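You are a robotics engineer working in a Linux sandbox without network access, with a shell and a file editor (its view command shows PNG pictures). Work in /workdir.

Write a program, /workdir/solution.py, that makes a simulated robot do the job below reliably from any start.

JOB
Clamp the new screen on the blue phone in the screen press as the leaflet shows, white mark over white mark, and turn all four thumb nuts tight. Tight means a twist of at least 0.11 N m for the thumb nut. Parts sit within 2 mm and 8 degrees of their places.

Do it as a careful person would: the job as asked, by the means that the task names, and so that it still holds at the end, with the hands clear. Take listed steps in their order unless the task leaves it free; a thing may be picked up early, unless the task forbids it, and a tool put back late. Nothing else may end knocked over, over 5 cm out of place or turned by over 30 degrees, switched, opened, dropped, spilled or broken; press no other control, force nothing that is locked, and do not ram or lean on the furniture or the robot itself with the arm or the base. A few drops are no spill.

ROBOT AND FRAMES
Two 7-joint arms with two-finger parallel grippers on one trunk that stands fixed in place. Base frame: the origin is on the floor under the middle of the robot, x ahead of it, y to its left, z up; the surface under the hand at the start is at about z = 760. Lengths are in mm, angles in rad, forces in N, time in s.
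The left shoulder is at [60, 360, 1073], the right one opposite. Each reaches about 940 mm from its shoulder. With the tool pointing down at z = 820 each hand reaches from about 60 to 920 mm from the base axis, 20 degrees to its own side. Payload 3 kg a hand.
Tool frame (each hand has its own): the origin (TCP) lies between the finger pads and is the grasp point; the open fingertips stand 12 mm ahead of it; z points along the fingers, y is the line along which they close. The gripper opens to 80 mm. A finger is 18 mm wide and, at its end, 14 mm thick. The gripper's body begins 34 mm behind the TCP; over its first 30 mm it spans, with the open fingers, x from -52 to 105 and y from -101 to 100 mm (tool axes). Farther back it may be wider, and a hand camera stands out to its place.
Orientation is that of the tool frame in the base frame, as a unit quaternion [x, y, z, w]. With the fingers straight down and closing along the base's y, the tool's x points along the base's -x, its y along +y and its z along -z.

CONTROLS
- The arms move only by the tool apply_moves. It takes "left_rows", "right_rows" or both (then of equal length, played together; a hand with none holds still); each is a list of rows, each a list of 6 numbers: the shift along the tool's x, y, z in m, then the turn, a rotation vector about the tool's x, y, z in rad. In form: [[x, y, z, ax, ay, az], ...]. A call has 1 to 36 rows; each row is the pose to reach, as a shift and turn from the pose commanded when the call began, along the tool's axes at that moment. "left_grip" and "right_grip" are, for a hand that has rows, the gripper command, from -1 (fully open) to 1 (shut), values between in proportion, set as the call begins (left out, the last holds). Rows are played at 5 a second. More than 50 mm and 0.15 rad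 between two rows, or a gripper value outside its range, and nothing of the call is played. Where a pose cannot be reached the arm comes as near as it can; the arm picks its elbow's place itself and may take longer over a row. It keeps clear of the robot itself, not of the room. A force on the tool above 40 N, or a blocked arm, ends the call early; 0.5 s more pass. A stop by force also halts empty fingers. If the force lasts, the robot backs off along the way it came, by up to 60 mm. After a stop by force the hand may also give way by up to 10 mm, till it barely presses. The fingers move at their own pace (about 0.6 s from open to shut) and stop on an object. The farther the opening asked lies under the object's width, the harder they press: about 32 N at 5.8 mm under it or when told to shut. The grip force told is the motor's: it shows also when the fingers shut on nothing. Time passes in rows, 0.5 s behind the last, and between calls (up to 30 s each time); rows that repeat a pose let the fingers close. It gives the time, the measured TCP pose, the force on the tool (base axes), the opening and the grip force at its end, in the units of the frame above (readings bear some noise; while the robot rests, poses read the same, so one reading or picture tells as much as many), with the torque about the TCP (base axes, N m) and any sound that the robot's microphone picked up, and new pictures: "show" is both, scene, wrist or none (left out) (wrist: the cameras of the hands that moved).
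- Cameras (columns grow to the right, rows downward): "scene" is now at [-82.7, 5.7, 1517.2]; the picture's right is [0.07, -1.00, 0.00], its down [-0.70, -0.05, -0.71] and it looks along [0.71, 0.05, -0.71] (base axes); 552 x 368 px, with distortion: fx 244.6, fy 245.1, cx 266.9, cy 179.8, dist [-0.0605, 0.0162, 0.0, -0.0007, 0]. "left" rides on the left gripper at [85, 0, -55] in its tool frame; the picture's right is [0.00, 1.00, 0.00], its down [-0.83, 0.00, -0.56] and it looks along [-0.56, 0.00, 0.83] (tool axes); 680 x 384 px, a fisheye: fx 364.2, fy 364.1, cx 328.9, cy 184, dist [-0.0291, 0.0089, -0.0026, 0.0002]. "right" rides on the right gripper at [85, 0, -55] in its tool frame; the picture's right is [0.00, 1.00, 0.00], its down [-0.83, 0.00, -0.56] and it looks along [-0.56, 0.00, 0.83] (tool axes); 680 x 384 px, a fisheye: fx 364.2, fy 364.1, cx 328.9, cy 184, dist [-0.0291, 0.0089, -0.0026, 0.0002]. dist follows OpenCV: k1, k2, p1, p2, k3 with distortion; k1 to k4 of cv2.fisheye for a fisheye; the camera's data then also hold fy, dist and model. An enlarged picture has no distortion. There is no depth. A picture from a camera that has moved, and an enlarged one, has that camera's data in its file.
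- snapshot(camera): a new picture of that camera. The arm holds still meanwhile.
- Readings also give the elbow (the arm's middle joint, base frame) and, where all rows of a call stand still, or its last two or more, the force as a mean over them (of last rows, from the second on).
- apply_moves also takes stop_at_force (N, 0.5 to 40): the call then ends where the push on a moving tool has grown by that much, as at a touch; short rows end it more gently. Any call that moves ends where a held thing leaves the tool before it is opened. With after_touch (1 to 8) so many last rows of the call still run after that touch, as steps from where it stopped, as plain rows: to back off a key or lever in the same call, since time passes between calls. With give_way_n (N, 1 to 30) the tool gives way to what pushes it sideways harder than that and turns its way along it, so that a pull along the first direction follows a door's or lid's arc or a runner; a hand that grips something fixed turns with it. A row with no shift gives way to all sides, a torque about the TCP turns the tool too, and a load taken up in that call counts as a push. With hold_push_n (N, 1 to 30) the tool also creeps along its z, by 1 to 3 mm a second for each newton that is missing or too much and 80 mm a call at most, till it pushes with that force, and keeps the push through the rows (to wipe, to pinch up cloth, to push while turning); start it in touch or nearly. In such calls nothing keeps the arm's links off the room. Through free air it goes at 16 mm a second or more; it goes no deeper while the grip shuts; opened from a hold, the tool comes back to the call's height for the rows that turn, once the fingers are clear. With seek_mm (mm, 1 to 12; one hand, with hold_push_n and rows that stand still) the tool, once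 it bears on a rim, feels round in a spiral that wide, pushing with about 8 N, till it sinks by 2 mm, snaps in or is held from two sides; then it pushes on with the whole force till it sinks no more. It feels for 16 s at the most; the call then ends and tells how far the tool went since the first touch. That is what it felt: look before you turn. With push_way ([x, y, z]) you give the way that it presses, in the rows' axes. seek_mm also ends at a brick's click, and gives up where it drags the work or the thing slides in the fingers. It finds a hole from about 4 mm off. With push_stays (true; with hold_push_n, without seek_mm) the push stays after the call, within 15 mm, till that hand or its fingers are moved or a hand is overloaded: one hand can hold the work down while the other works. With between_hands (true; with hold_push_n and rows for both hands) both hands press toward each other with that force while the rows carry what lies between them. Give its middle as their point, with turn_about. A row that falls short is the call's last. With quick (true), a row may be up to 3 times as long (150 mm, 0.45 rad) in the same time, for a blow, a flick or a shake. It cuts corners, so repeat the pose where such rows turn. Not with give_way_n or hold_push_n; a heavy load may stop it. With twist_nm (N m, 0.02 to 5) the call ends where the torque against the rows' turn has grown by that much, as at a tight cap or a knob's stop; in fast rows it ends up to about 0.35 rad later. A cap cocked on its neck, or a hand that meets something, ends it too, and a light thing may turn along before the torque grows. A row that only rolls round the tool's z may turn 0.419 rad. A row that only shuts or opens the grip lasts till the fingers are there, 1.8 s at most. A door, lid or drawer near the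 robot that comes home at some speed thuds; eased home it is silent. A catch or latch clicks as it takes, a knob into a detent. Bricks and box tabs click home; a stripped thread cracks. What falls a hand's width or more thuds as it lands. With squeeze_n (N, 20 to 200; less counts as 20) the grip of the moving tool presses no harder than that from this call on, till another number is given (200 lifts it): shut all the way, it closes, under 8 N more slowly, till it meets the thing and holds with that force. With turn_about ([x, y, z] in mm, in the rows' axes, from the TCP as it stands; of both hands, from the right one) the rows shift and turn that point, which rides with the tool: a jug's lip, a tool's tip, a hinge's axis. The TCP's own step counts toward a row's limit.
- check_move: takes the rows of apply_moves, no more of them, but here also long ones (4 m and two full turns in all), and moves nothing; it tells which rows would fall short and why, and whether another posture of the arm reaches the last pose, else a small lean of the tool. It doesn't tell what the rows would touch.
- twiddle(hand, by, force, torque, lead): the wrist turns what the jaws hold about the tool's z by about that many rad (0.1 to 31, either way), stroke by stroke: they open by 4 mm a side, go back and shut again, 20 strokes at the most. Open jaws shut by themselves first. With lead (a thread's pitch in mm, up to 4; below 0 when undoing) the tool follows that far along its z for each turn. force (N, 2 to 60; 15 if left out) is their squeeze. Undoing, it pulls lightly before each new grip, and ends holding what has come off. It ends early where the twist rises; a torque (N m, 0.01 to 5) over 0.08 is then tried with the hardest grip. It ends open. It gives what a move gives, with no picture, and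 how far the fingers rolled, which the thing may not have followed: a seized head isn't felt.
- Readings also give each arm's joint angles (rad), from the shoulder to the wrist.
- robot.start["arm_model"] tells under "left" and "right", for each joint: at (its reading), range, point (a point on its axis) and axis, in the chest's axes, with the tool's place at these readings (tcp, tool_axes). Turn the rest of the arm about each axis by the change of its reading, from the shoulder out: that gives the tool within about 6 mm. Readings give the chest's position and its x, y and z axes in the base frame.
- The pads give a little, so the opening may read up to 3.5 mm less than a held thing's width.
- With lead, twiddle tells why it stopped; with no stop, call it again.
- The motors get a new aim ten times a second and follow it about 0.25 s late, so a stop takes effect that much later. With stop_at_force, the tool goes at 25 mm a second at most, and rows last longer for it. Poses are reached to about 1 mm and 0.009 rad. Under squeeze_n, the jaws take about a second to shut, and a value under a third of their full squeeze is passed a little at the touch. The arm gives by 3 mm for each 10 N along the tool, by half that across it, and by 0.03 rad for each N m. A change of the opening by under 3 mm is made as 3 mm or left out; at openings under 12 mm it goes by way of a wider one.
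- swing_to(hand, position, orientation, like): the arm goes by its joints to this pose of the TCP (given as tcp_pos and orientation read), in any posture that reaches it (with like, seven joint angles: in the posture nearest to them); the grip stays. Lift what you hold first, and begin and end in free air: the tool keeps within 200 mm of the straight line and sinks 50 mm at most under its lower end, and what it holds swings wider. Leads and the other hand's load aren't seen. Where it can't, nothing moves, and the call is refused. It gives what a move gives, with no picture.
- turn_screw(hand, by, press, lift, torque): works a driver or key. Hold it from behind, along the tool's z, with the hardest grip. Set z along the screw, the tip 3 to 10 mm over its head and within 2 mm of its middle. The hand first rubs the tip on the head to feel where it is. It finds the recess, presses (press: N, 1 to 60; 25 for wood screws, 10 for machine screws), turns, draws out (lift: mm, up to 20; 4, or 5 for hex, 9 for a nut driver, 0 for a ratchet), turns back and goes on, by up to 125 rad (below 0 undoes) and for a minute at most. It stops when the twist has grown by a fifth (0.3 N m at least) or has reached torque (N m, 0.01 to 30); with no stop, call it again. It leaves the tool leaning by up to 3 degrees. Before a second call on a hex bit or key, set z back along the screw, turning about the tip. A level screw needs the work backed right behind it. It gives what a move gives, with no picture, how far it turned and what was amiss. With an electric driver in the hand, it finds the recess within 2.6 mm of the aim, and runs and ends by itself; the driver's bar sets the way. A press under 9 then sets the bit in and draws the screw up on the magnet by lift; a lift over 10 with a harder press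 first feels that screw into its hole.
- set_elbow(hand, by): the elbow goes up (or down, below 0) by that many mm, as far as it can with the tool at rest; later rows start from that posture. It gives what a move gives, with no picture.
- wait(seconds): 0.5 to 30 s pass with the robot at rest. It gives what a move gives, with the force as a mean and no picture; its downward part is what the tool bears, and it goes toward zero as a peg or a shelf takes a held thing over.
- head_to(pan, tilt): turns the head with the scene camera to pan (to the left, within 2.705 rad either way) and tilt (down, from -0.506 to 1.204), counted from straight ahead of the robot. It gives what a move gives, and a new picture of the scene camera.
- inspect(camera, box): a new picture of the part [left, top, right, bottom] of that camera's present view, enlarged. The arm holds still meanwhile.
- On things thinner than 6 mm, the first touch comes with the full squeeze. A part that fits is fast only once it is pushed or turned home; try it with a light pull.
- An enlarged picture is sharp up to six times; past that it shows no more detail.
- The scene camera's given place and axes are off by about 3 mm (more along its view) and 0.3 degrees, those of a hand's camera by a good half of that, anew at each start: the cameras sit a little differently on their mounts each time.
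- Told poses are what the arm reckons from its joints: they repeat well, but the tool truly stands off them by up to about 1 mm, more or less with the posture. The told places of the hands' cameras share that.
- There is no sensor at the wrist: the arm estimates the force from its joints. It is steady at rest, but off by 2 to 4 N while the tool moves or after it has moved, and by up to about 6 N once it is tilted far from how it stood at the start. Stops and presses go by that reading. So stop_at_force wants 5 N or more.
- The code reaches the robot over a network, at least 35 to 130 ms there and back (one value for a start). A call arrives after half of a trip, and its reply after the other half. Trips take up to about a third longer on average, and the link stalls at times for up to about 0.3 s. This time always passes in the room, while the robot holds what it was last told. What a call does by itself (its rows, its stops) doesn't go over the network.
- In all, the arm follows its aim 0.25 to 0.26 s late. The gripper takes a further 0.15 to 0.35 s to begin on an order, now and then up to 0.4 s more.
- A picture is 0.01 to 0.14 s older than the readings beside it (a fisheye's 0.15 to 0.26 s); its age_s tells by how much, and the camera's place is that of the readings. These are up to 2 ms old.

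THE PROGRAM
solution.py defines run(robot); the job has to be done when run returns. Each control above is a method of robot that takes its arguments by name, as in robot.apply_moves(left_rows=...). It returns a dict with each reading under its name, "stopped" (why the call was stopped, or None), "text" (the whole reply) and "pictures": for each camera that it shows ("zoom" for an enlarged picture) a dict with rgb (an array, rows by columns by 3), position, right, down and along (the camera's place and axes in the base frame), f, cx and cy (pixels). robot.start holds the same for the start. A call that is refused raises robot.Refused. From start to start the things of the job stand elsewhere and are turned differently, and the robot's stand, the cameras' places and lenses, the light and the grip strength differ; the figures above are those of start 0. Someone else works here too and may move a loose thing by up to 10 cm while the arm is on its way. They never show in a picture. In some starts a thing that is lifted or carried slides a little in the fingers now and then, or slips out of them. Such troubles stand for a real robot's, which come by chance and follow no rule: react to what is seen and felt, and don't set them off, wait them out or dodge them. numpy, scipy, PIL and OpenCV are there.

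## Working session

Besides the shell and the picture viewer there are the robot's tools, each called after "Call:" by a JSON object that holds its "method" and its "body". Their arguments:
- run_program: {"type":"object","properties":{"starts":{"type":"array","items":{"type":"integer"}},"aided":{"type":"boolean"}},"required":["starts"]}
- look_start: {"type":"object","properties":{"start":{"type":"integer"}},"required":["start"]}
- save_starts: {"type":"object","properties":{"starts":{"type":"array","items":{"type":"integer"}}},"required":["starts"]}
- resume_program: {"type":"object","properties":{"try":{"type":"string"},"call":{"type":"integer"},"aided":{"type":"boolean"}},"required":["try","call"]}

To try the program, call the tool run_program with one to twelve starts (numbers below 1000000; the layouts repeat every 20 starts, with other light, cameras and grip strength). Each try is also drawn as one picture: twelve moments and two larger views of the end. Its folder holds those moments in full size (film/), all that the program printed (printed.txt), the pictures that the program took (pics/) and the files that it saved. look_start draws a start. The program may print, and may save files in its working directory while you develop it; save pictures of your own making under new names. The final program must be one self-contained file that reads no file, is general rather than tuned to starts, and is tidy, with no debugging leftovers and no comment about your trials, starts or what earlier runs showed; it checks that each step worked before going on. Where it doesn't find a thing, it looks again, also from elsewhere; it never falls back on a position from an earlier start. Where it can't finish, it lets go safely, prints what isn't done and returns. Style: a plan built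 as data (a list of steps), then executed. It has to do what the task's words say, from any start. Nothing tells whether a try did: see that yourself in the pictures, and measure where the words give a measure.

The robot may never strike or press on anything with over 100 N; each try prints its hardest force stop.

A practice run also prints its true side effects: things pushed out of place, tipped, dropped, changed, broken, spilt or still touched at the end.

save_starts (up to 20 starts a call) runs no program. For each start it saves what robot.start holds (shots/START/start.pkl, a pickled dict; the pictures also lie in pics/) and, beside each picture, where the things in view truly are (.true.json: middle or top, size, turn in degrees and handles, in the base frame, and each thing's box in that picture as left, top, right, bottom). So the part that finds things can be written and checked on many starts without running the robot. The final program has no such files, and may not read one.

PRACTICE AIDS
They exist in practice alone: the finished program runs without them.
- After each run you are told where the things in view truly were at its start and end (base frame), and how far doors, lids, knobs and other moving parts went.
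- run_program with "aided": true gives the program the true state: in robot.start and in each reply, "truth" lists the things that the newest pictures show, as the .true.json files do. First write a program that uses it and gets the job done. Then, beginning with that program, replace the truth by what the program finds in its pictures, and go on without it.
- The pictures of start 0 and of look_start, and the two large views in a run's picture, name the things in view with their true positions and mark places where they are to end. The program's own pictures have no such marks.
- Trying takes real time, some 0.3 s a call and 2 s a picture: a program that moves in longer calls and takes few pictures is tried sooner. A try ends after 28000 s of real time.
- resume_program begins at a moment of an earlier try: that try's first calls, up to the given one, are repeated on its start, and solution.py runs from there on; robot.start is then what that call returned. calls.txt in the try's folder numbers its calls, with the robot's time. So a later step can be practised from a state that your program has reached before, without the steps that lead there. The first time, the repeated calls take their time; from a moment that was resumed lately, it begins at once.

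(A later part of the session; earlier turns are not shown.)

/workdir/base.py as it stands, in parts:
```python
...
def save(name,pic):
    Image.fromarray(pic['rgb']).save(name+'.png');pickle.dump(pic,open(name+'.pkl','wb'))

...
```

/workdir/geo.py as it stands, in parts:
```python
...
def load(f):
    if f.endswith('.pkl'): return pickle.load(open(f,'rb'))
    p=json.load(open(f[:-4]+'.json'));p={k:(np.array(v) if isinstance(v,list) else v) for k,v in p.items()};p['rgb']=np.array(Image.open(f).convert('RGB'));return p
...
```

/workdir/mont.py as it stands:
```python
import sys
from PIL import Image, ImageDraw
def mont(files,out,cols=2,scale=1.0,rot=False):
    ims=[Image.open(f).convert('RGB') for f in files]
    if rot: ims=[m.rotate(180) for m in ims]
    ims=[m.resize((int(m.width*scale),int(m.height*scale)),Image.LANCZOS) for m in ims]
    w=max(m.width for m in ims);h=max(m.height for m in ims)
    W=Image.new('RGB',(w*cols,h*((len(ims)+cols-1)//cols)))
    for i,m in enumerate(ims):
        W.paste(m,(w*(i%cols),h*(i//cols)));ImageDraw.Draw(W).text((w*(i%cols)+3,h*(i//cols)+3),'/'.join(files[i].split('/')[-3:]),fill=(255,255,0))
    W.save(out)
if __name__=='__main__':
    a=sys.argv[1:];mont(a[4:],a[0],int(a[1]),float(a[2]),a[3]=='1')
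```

View /workdir/pics/a.png

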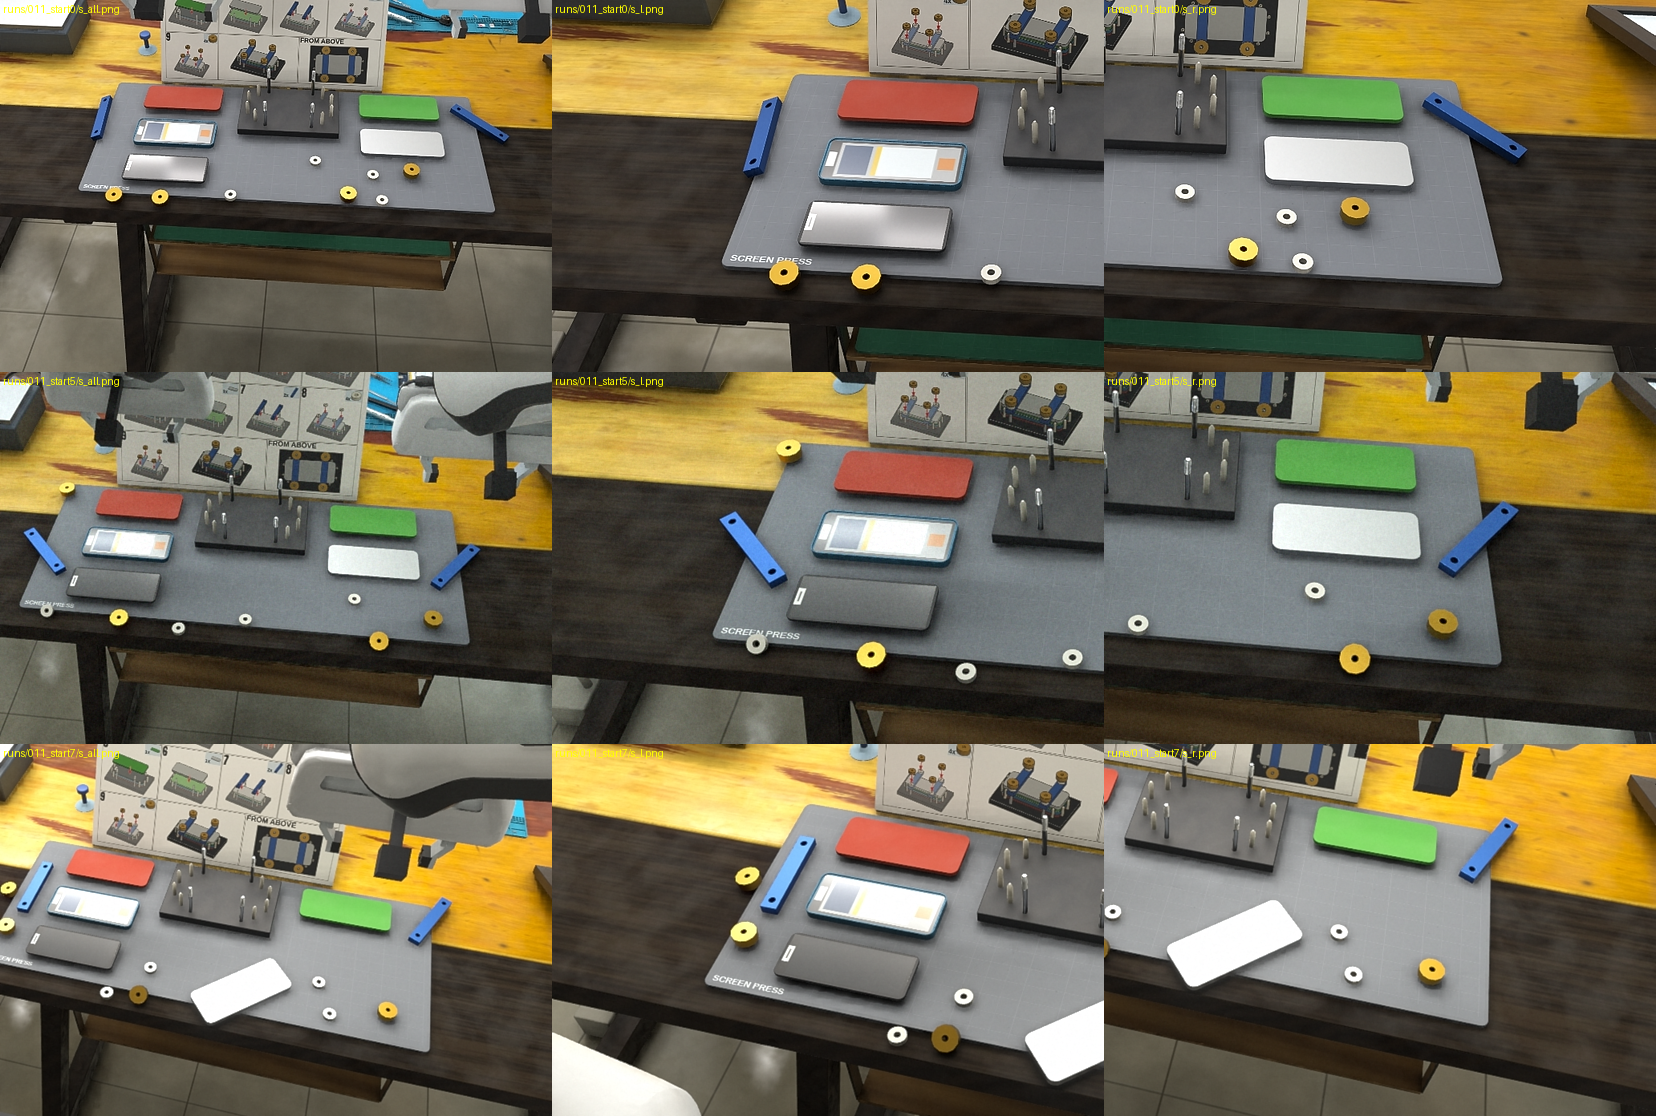

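View /workdir/pics/b.png

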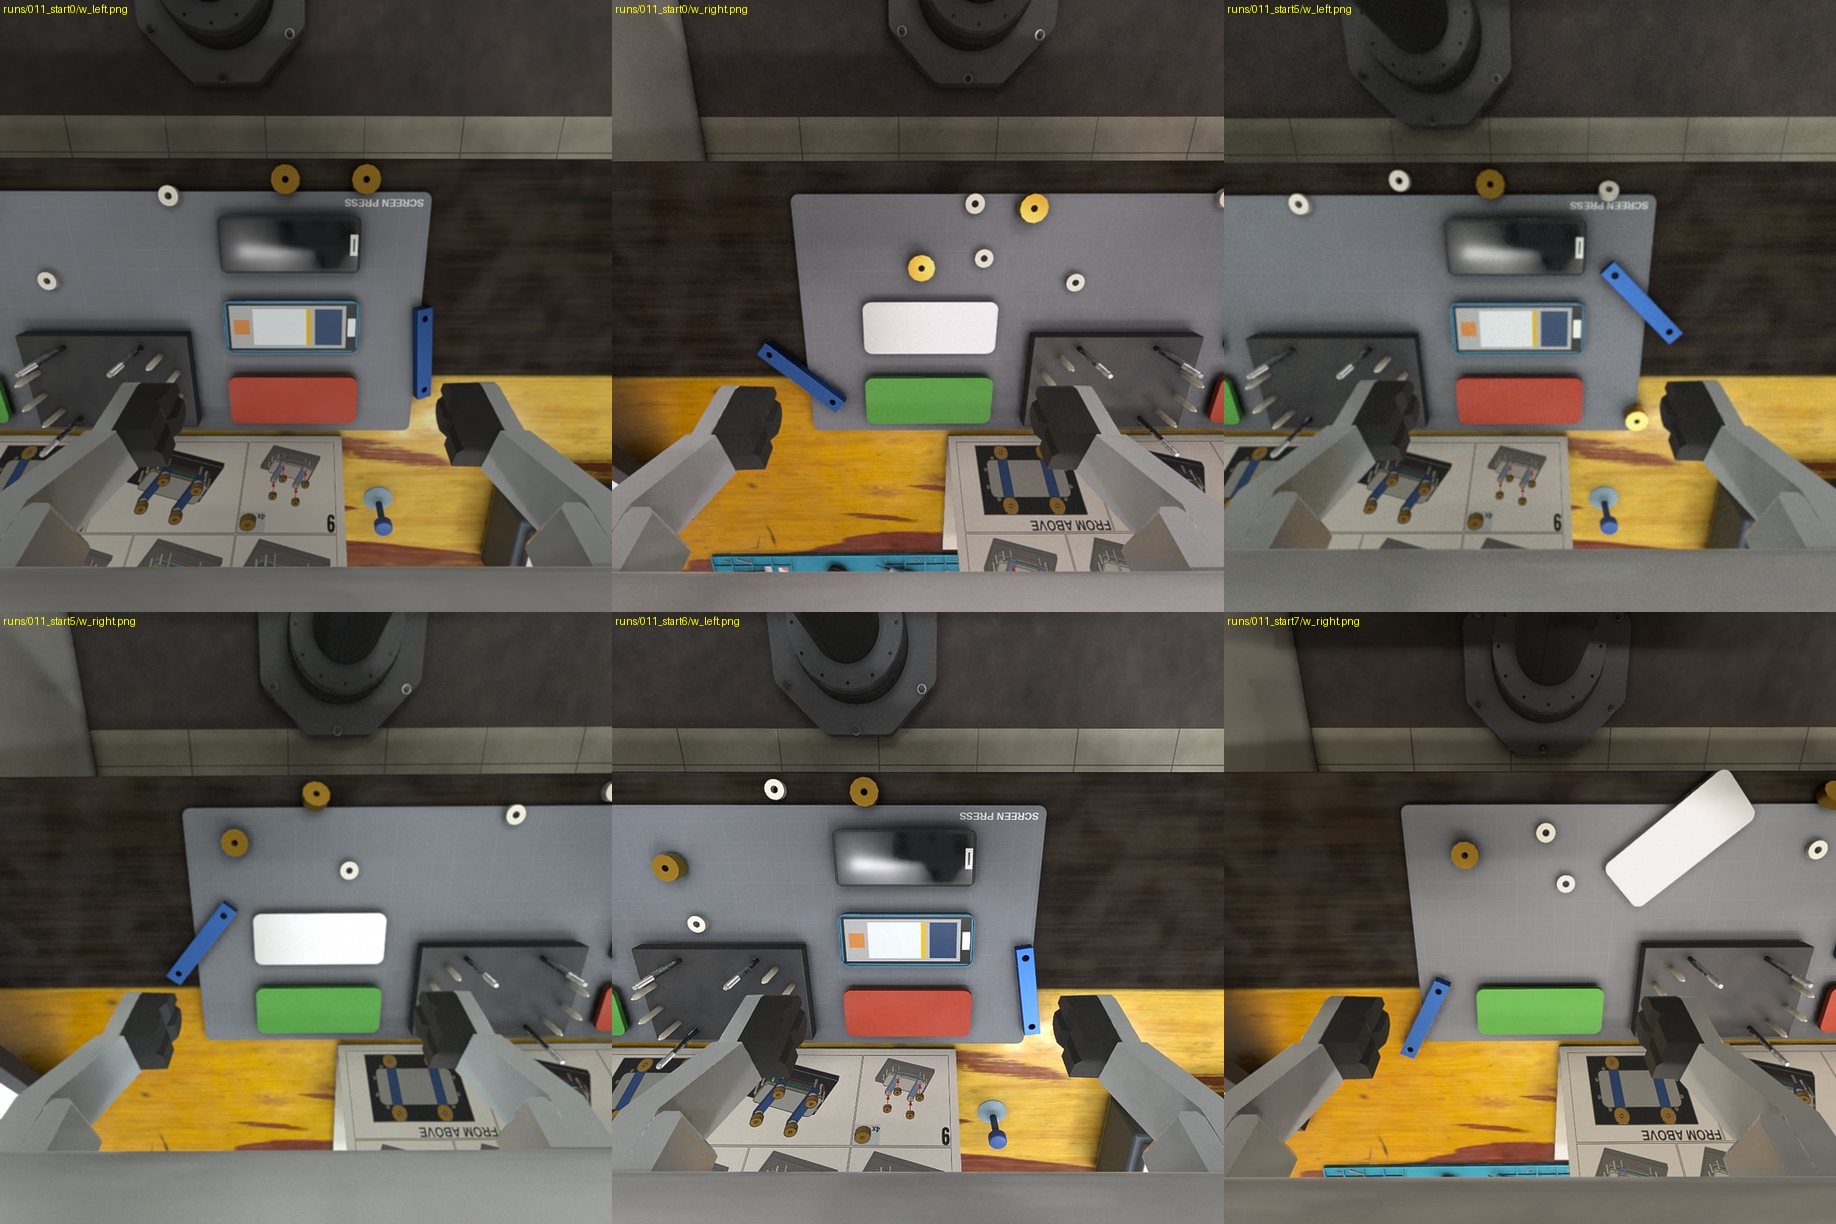

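```bash
cd /workdir; R=runs/011_start; python mont.py pics/a.png 3 0.9 0 ${R}0/c_left?.png ${R}5/c_right?.png; python mont.py pics/b.png 6 0.45 0 ${R}0/o_*.png ${R}5/o_*[nw][ua]*.png
```

```text
(no output)
```

View /workdir/pics/a.png

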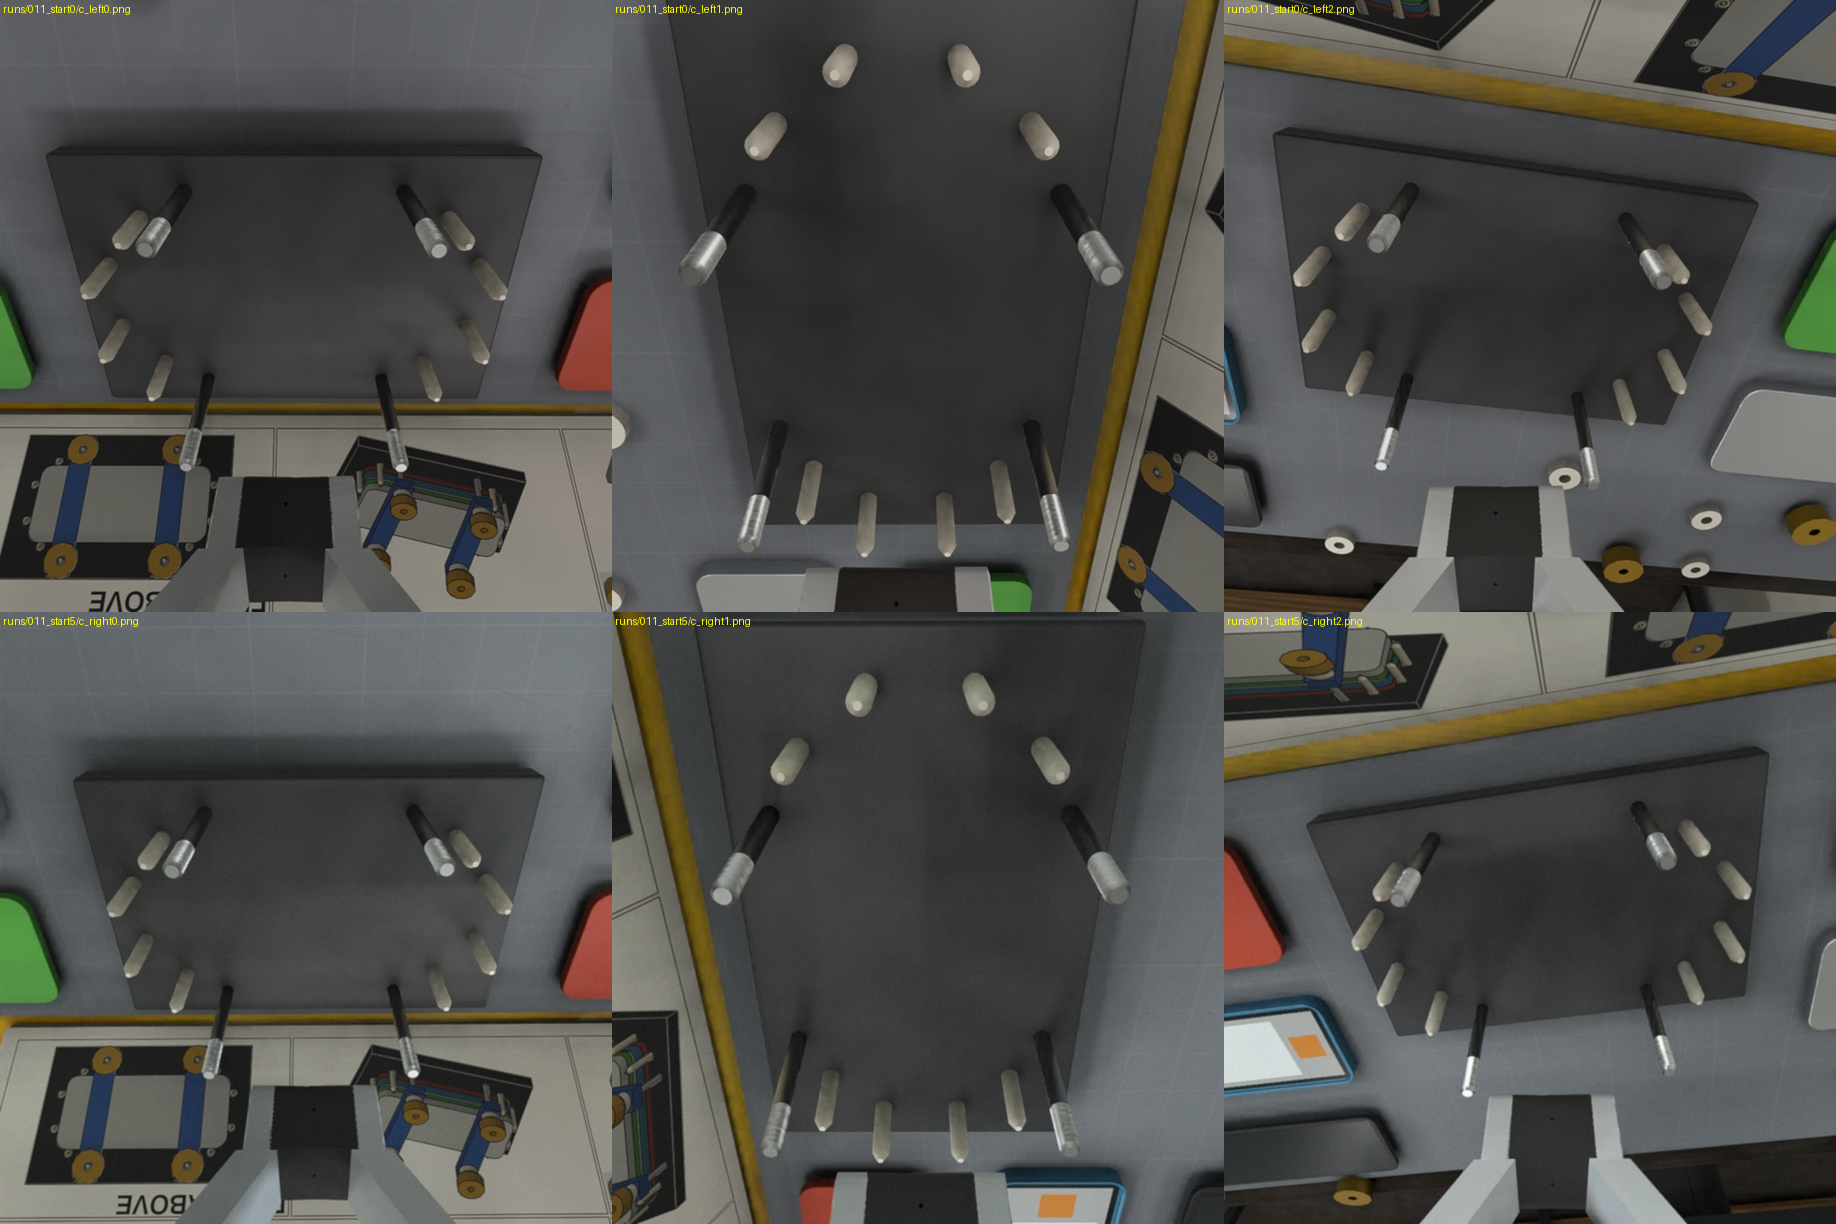

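View /workdir/pics/b.png

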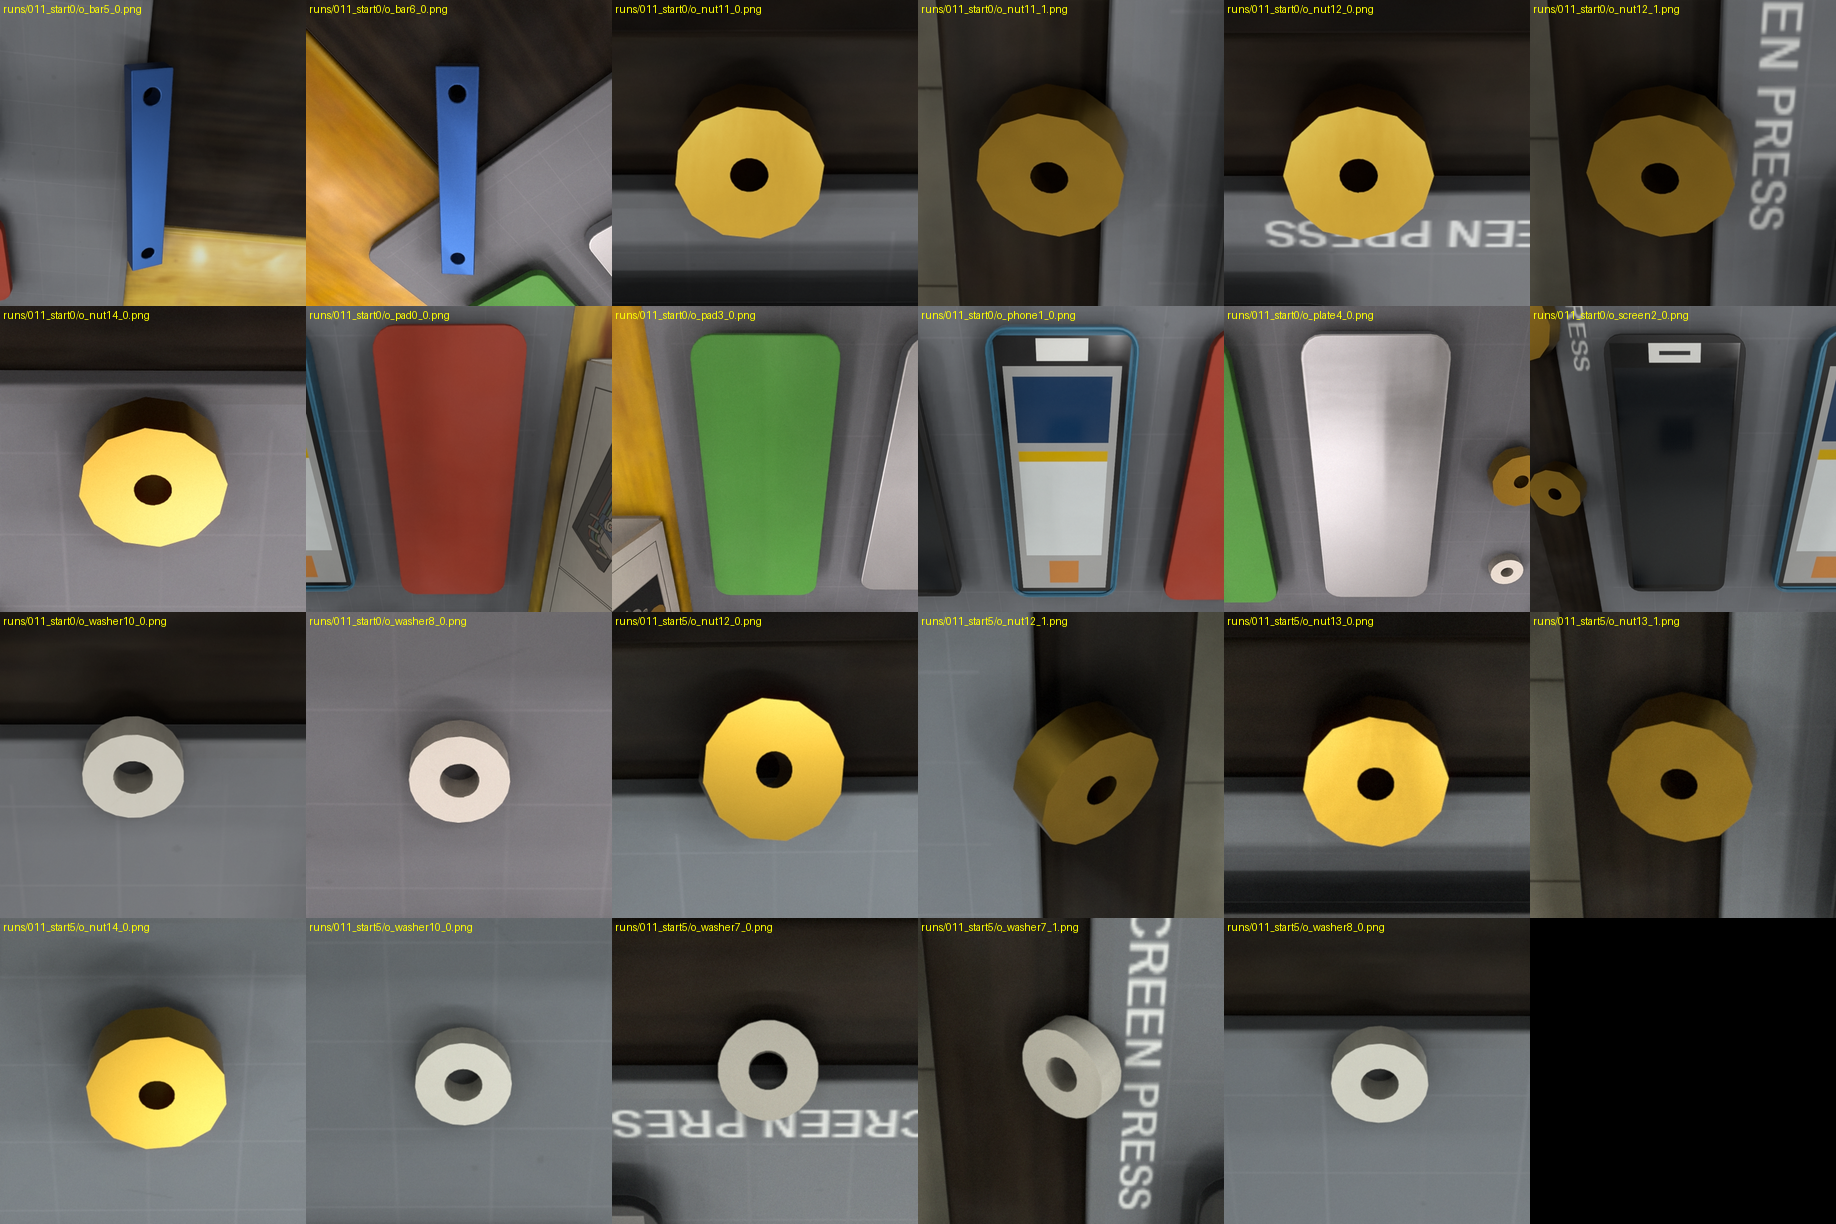

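```bash
mkdir -p /workdir/dev; cd /workdir; cat > dev/v0.py <<'EOF'
import numpy as np, cv2, pickle
from scipy.spatial.transform import Rotation
np.set_printoptions(precision=2,suppress=True,linewidth=200)
def rot(v): return Rotation.from_rotvec(v).as_matrix()
def pose(t=(0,0,0),R=None):
    T=np.eye(4);T[:3,3]=t
    if R is not None: T[:3,:3]=R
    return T
def app(T,p): return np.asarray(p,float)@T[:3,:3].T+T[:3,3]
def step(x): return pose(x[:3],rot(x[3:6]))
inv=np.linalg.inv
CAM=np.array([85.,0,-55])
class View:
    def __init__(s,p):
        s.rgb=p['rgb'];s.f=p['f'];s.c=np.array([p['cx'],p['cy']])
        s.T=pose(p['position'],np.stack([p['right'],p['down'],p['along']],1))
        s.tool=pose(p['tcp'],p['R']) if 'tcp' in p else None
        s.w=p.get('w')
        s.im=cv2.GaussianBlur(np.sqrt(s.rgb.astype(np.float32)+8)*16,(0,0),0.9)
    def px(s,c): return s.f*c[...,:2]/c[...,2:]+s.c
    def cam(s,fix):
        return s.tool@pose(CAM)@step(fix)@pose(-CAM)@inv(s.tool)@s.T
    def probe(s,q,n,sig):
        L=int(np.ceil(2.5*sig+2));t=np.arange(-L,L+1)
        tg=n[:,::-1]*[1,-1]
        prof=0
        for k in(-1.5,0,1.5):
            m=(q[:,None]+t[None,:,None]*n[:,None]+k*tg[:,None]).astype(np.float32)
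            prof=prof+cv2.remap(s.im,m[...,0],m[...,1],cv2.INTER_LINEAR,borderMode=cv2.BORDER_REPLICATE)/3
        g=np.linalg.norm(prof[:,2:]-prof[:,:-2],axis=2)/2
        a,b,c=g[:,:-2],g[:,1:-1],g[:,2:]
        off=t[2:-2]+np.clip(0.5*(a-c)/np.minimum(a-2*b+c,-1e-6),-.5,.5)
        st=b*b/(b*b+9)*((b>=a)&(b>c))
        sc=st*(b**0.3)*np.exp(-off**2/(2*sig*sig));k=sc.argmax(1);i=np.arange(len(q))
        return off[i,k],st[i,k]
def seg(a,b,ds=2.0):
    a=np.array(a,float);b=np.array(b,float);L=np.linalg.norm(b-a);n=max(1,int(round(L/ds)))
    return np.hstack([a+np.outer((np.arange(n)+.5)/n,b-a),np.tile((b-a)/L,(n,1))])
def draw(v,q,ok=None,sc=2):
    im=cv2.resize(v.rgb,None,fx=sc,fy=sc,interpolation=cv2.INTER_CUBIC)
    for i,p in enumerate(q):
        if np.all(np.abs(p)<5000): cv2.circle(im,(int(round(((p[0]+.5)*sc-.5)*16)),int(round(((p[1]+.5)*sc-.5)*16))),16,(0,255,0) if ok is None or ok[i] else (255,0,255),-1,cv2.LINE_AA,4)
    return im
EOF
cat > dev/cal0.py <<'EOF'
import sys;sys.path.insert(0,'dev')
from v0 import *
from PIL import Image
# g: geometry
G0=dict(bx=56,by=88,sx=43,sy=40,sr=3,st=54,p1x=33.2,p1y=58,p2x=14,p2y=73.7,pr=3,pt=27,ptr=1.0,str=2.0,sr2=2.5)
def model(g,eye):
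    E=[];c=[(-1,-1),(1,-1),(1,1),(-1,1)]
    for i in range(4):
        a=np.array(c[i])*[g['bx'],g['by']];b=np.array(c[(i+1)%4])*[g['bx'],g['by']]
        u=np.linspace(.03,.97,40)[:,None];d=(b-a)/np.linalg.norm(b-a)
        E.append(np.c_[a+u*(b-a),np.zeros(40),np.tile([*d,0],(40,1))])
    def post(x,y,r,z0,z1,n):
        d=eye[:2]-[x,y];D=np.linalg.norm(d);a=np.arctan2(d[1],d[0]);b=np.arccos(min(r/D,1))
        for s in(-1,1): E.append(np.c_[np.full(n,x+r*np.cos(a+s*b)),np.full(n,y+r*np.sin(a+s*b)),np.linspace(z0,z1,n),np.tile([0,0,1],(n,1))])
    def ring(x,y,r,z,n):
        a=np.arange(n)*2*np.pi/n;E.append(np.c_[x+r*np.cos(a),y+r*np.sin(a),np.full(n,z),-np.sin(a),np.cos(a),0*a])
    for i,j in c:
        post(i*g['sx'],j*g['sy'],g['sr'],36,50,8);ring(i*g['sx'],j*g['sy'],g['str'],g['st'],10)
        post(i*g['sx'],j*g['sy'],g['sr2'],4,30,8)
        for k in'12':
            post(i*g['p'+k+'x'],j*g['p'+k+'y'],g['pr'],2,20,8);ring(i*g['p'+k+'x'],j*g['p'+k+'y'],g['ptr'],g['pt'],6)
    return np.vstack(E)
def solve(items,predict,x,prior,sigs):
    x0=x.copy()
    for sig in sigs:
        C=predict(x);obs=[]
        for v,(p,t) in zip(items,C):
            q=v.px(p);d=v.px(p+0.1*t)-q;n=d[:,::-1]*[1,-1];n/=np.linalg.norm(n,axis=1)[:,None]
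            o,st=v.probe(q,n,sig);st=st*np.all((q>3)&(q<np.array(v.rgb.shape[1::-1])-4),1)
            obs.append((q,n,o,st))
        J=[]
        for k in range(len(x)):
            y=x.copy();y[k]+=1e-4
            J.append(np.concatenate([((v.px(p)-ob[0])*ob[1]).sum(1) for v,(p,t),ob in zip(items,predict(y),obs)])/1e-4)
        J=np.array(J).T;r=np.concatenate([o[2] for o in obs]);w=np.concatenate([o[3] for o in obs])
        dx=np.zeros(len(x))
        for it in range(3):
            W=w/(1+((r-J@dx)/(0.5*sig))**2)**2
            dx=np.linalg.solve(J.T@(J*W[:,None])+np.diag(1/prior**2),J.T@(W*r)-(x-x0)/prior**2)
        x=x+dx
    return x,obs
if __name__=='__main__':
  keys=list(G0);out=[]
  for s in(0,5,6,7):
    T=pickle.load(open(f'runs/011_start{s}/truth.pk','rb'));ph=[t for t in T if 'phone' in t['name']][0]['centre'];P=np.array([ph[0]+62,ph[1]-195,782.])
    for side in('left','right'):
        V=[View(pickle.load(open(f'runs/011_start{s}/c_{side}{k}.pkl','rb'))) for k in range(3)]
        def predict(x):
            g=dict(zip(keys,x[9:]));B=pose(P+[x[6],x[7],0],rot([0,0,x[8]]));o=[]
            for v in V:
                M=inv(v.cam(x[:6]))@B;E=model(g,inv(M)[:3,3]);o.append((app(M,E[:,:3]),E[:,3:]@M[:3,:3].T))
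            return o
        x=np.r_[np.zeros(9),list(G0.values())];pr=np.r_[[2]*3,[.005]*3,2,2,.02,[1e-4]*len(keys)]
        x,obs=solve(V,predict,x,pr,[10,10,8,6,4,3,2,2])
        pr[9:]=1;pr[9+keys.index('sx')]=pr[9+keys.index('sy')]=1e-4
        x,obs=solve(V,predict,x,pr,[3,3,2,2,1.5,1.5,1.5])
        print(s,side,x[:3],x[3:6]*1000,x[6:8],round(x[8]*1000,1),[round(float(np.mean((abs(o[2])<1)&(o[3]>.3))),2) for o in obs]);out.append(x[9:])
        if s==0 and side=='left': Image.fromarray(np.hstack([draw(v,o[0],(abs(o[2])<1)&(o[3]>.3)) for v,o in zip(V,obs)][:2])).save('pics/a.png')
  print({k:(round(float(a),2),round(float(b),2)) for k,a,b in zip(keys,np.mean(out,0),np.std(out,0))})
EOF
time python dev/cal0.py
```

```text
0 left [-1.51  2.25  1.56] [-1.3  -1.31 -4.66] [-0.27 -1.01] 4.4 [0.94, 0.73, 0.93]
0 right [-0.25  0.03  0.99] [-1.42 -1.05 -1.43] [-0.09  0.42] -1.7 [0.9, 0.78, 0.91]
5 left [ 0.78  0.53 -1.94] [-0.79 -2.7  -1.71] [0.35 0.21] 1.2 [0.93, 0.73, 0.92]
5 right [ 3.64 -0.64 -6.82] [-1.8   0.08  1.89] [-0.02 -0.09] 1.4 [0.86, 0.9, 0.9]
6 left [-0.43 -0.33 -0.51] [-0.52 -0.67 -1.32] [0.01 0.09] 1.4 [0.94, 0.59, 0.91]
6 right [1.95 1.09 0.41] [-1.32 -2.27  1.66] [0.43 0.47] 0.5 [0.82, 0.85, 0.81]
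7 left [ 1.28  2.56 -2.72] [ 2.17 -4.11 -1.87] [0.01 0.33] 1.5 [0.84, 0.82, 0.93]
7 right [-0.3   2.22  0.4 ] [-2.71 -1.3  -2.28] [-0.33  0.56] -2.1 [0.8, 0.82, 0.89]
{'bx': (55.45, 0.2), 'by': (87.46, 0.26), 'sx': (43.0, 0.0), 'sy': (40.0, 0.0), 'sr': (3.02, 0.03), 'st': (54.26, 0.44), 'p1x': (32.98, 0.04), 'p1y': (57.97, 0.03), 'p2x': (13.99, 0.03), 'p2y': (73.47, 0.04), 'pr': (3.06, 0.02), 'pt': (27.28, 0.41), 'ptr': (1.03, 0.02), 'str': (1.99, 0.02), 'sr2': (2.82, 0.02)}
real	0m14.551s
user	0m14.294s
sys	0m0.160s
```

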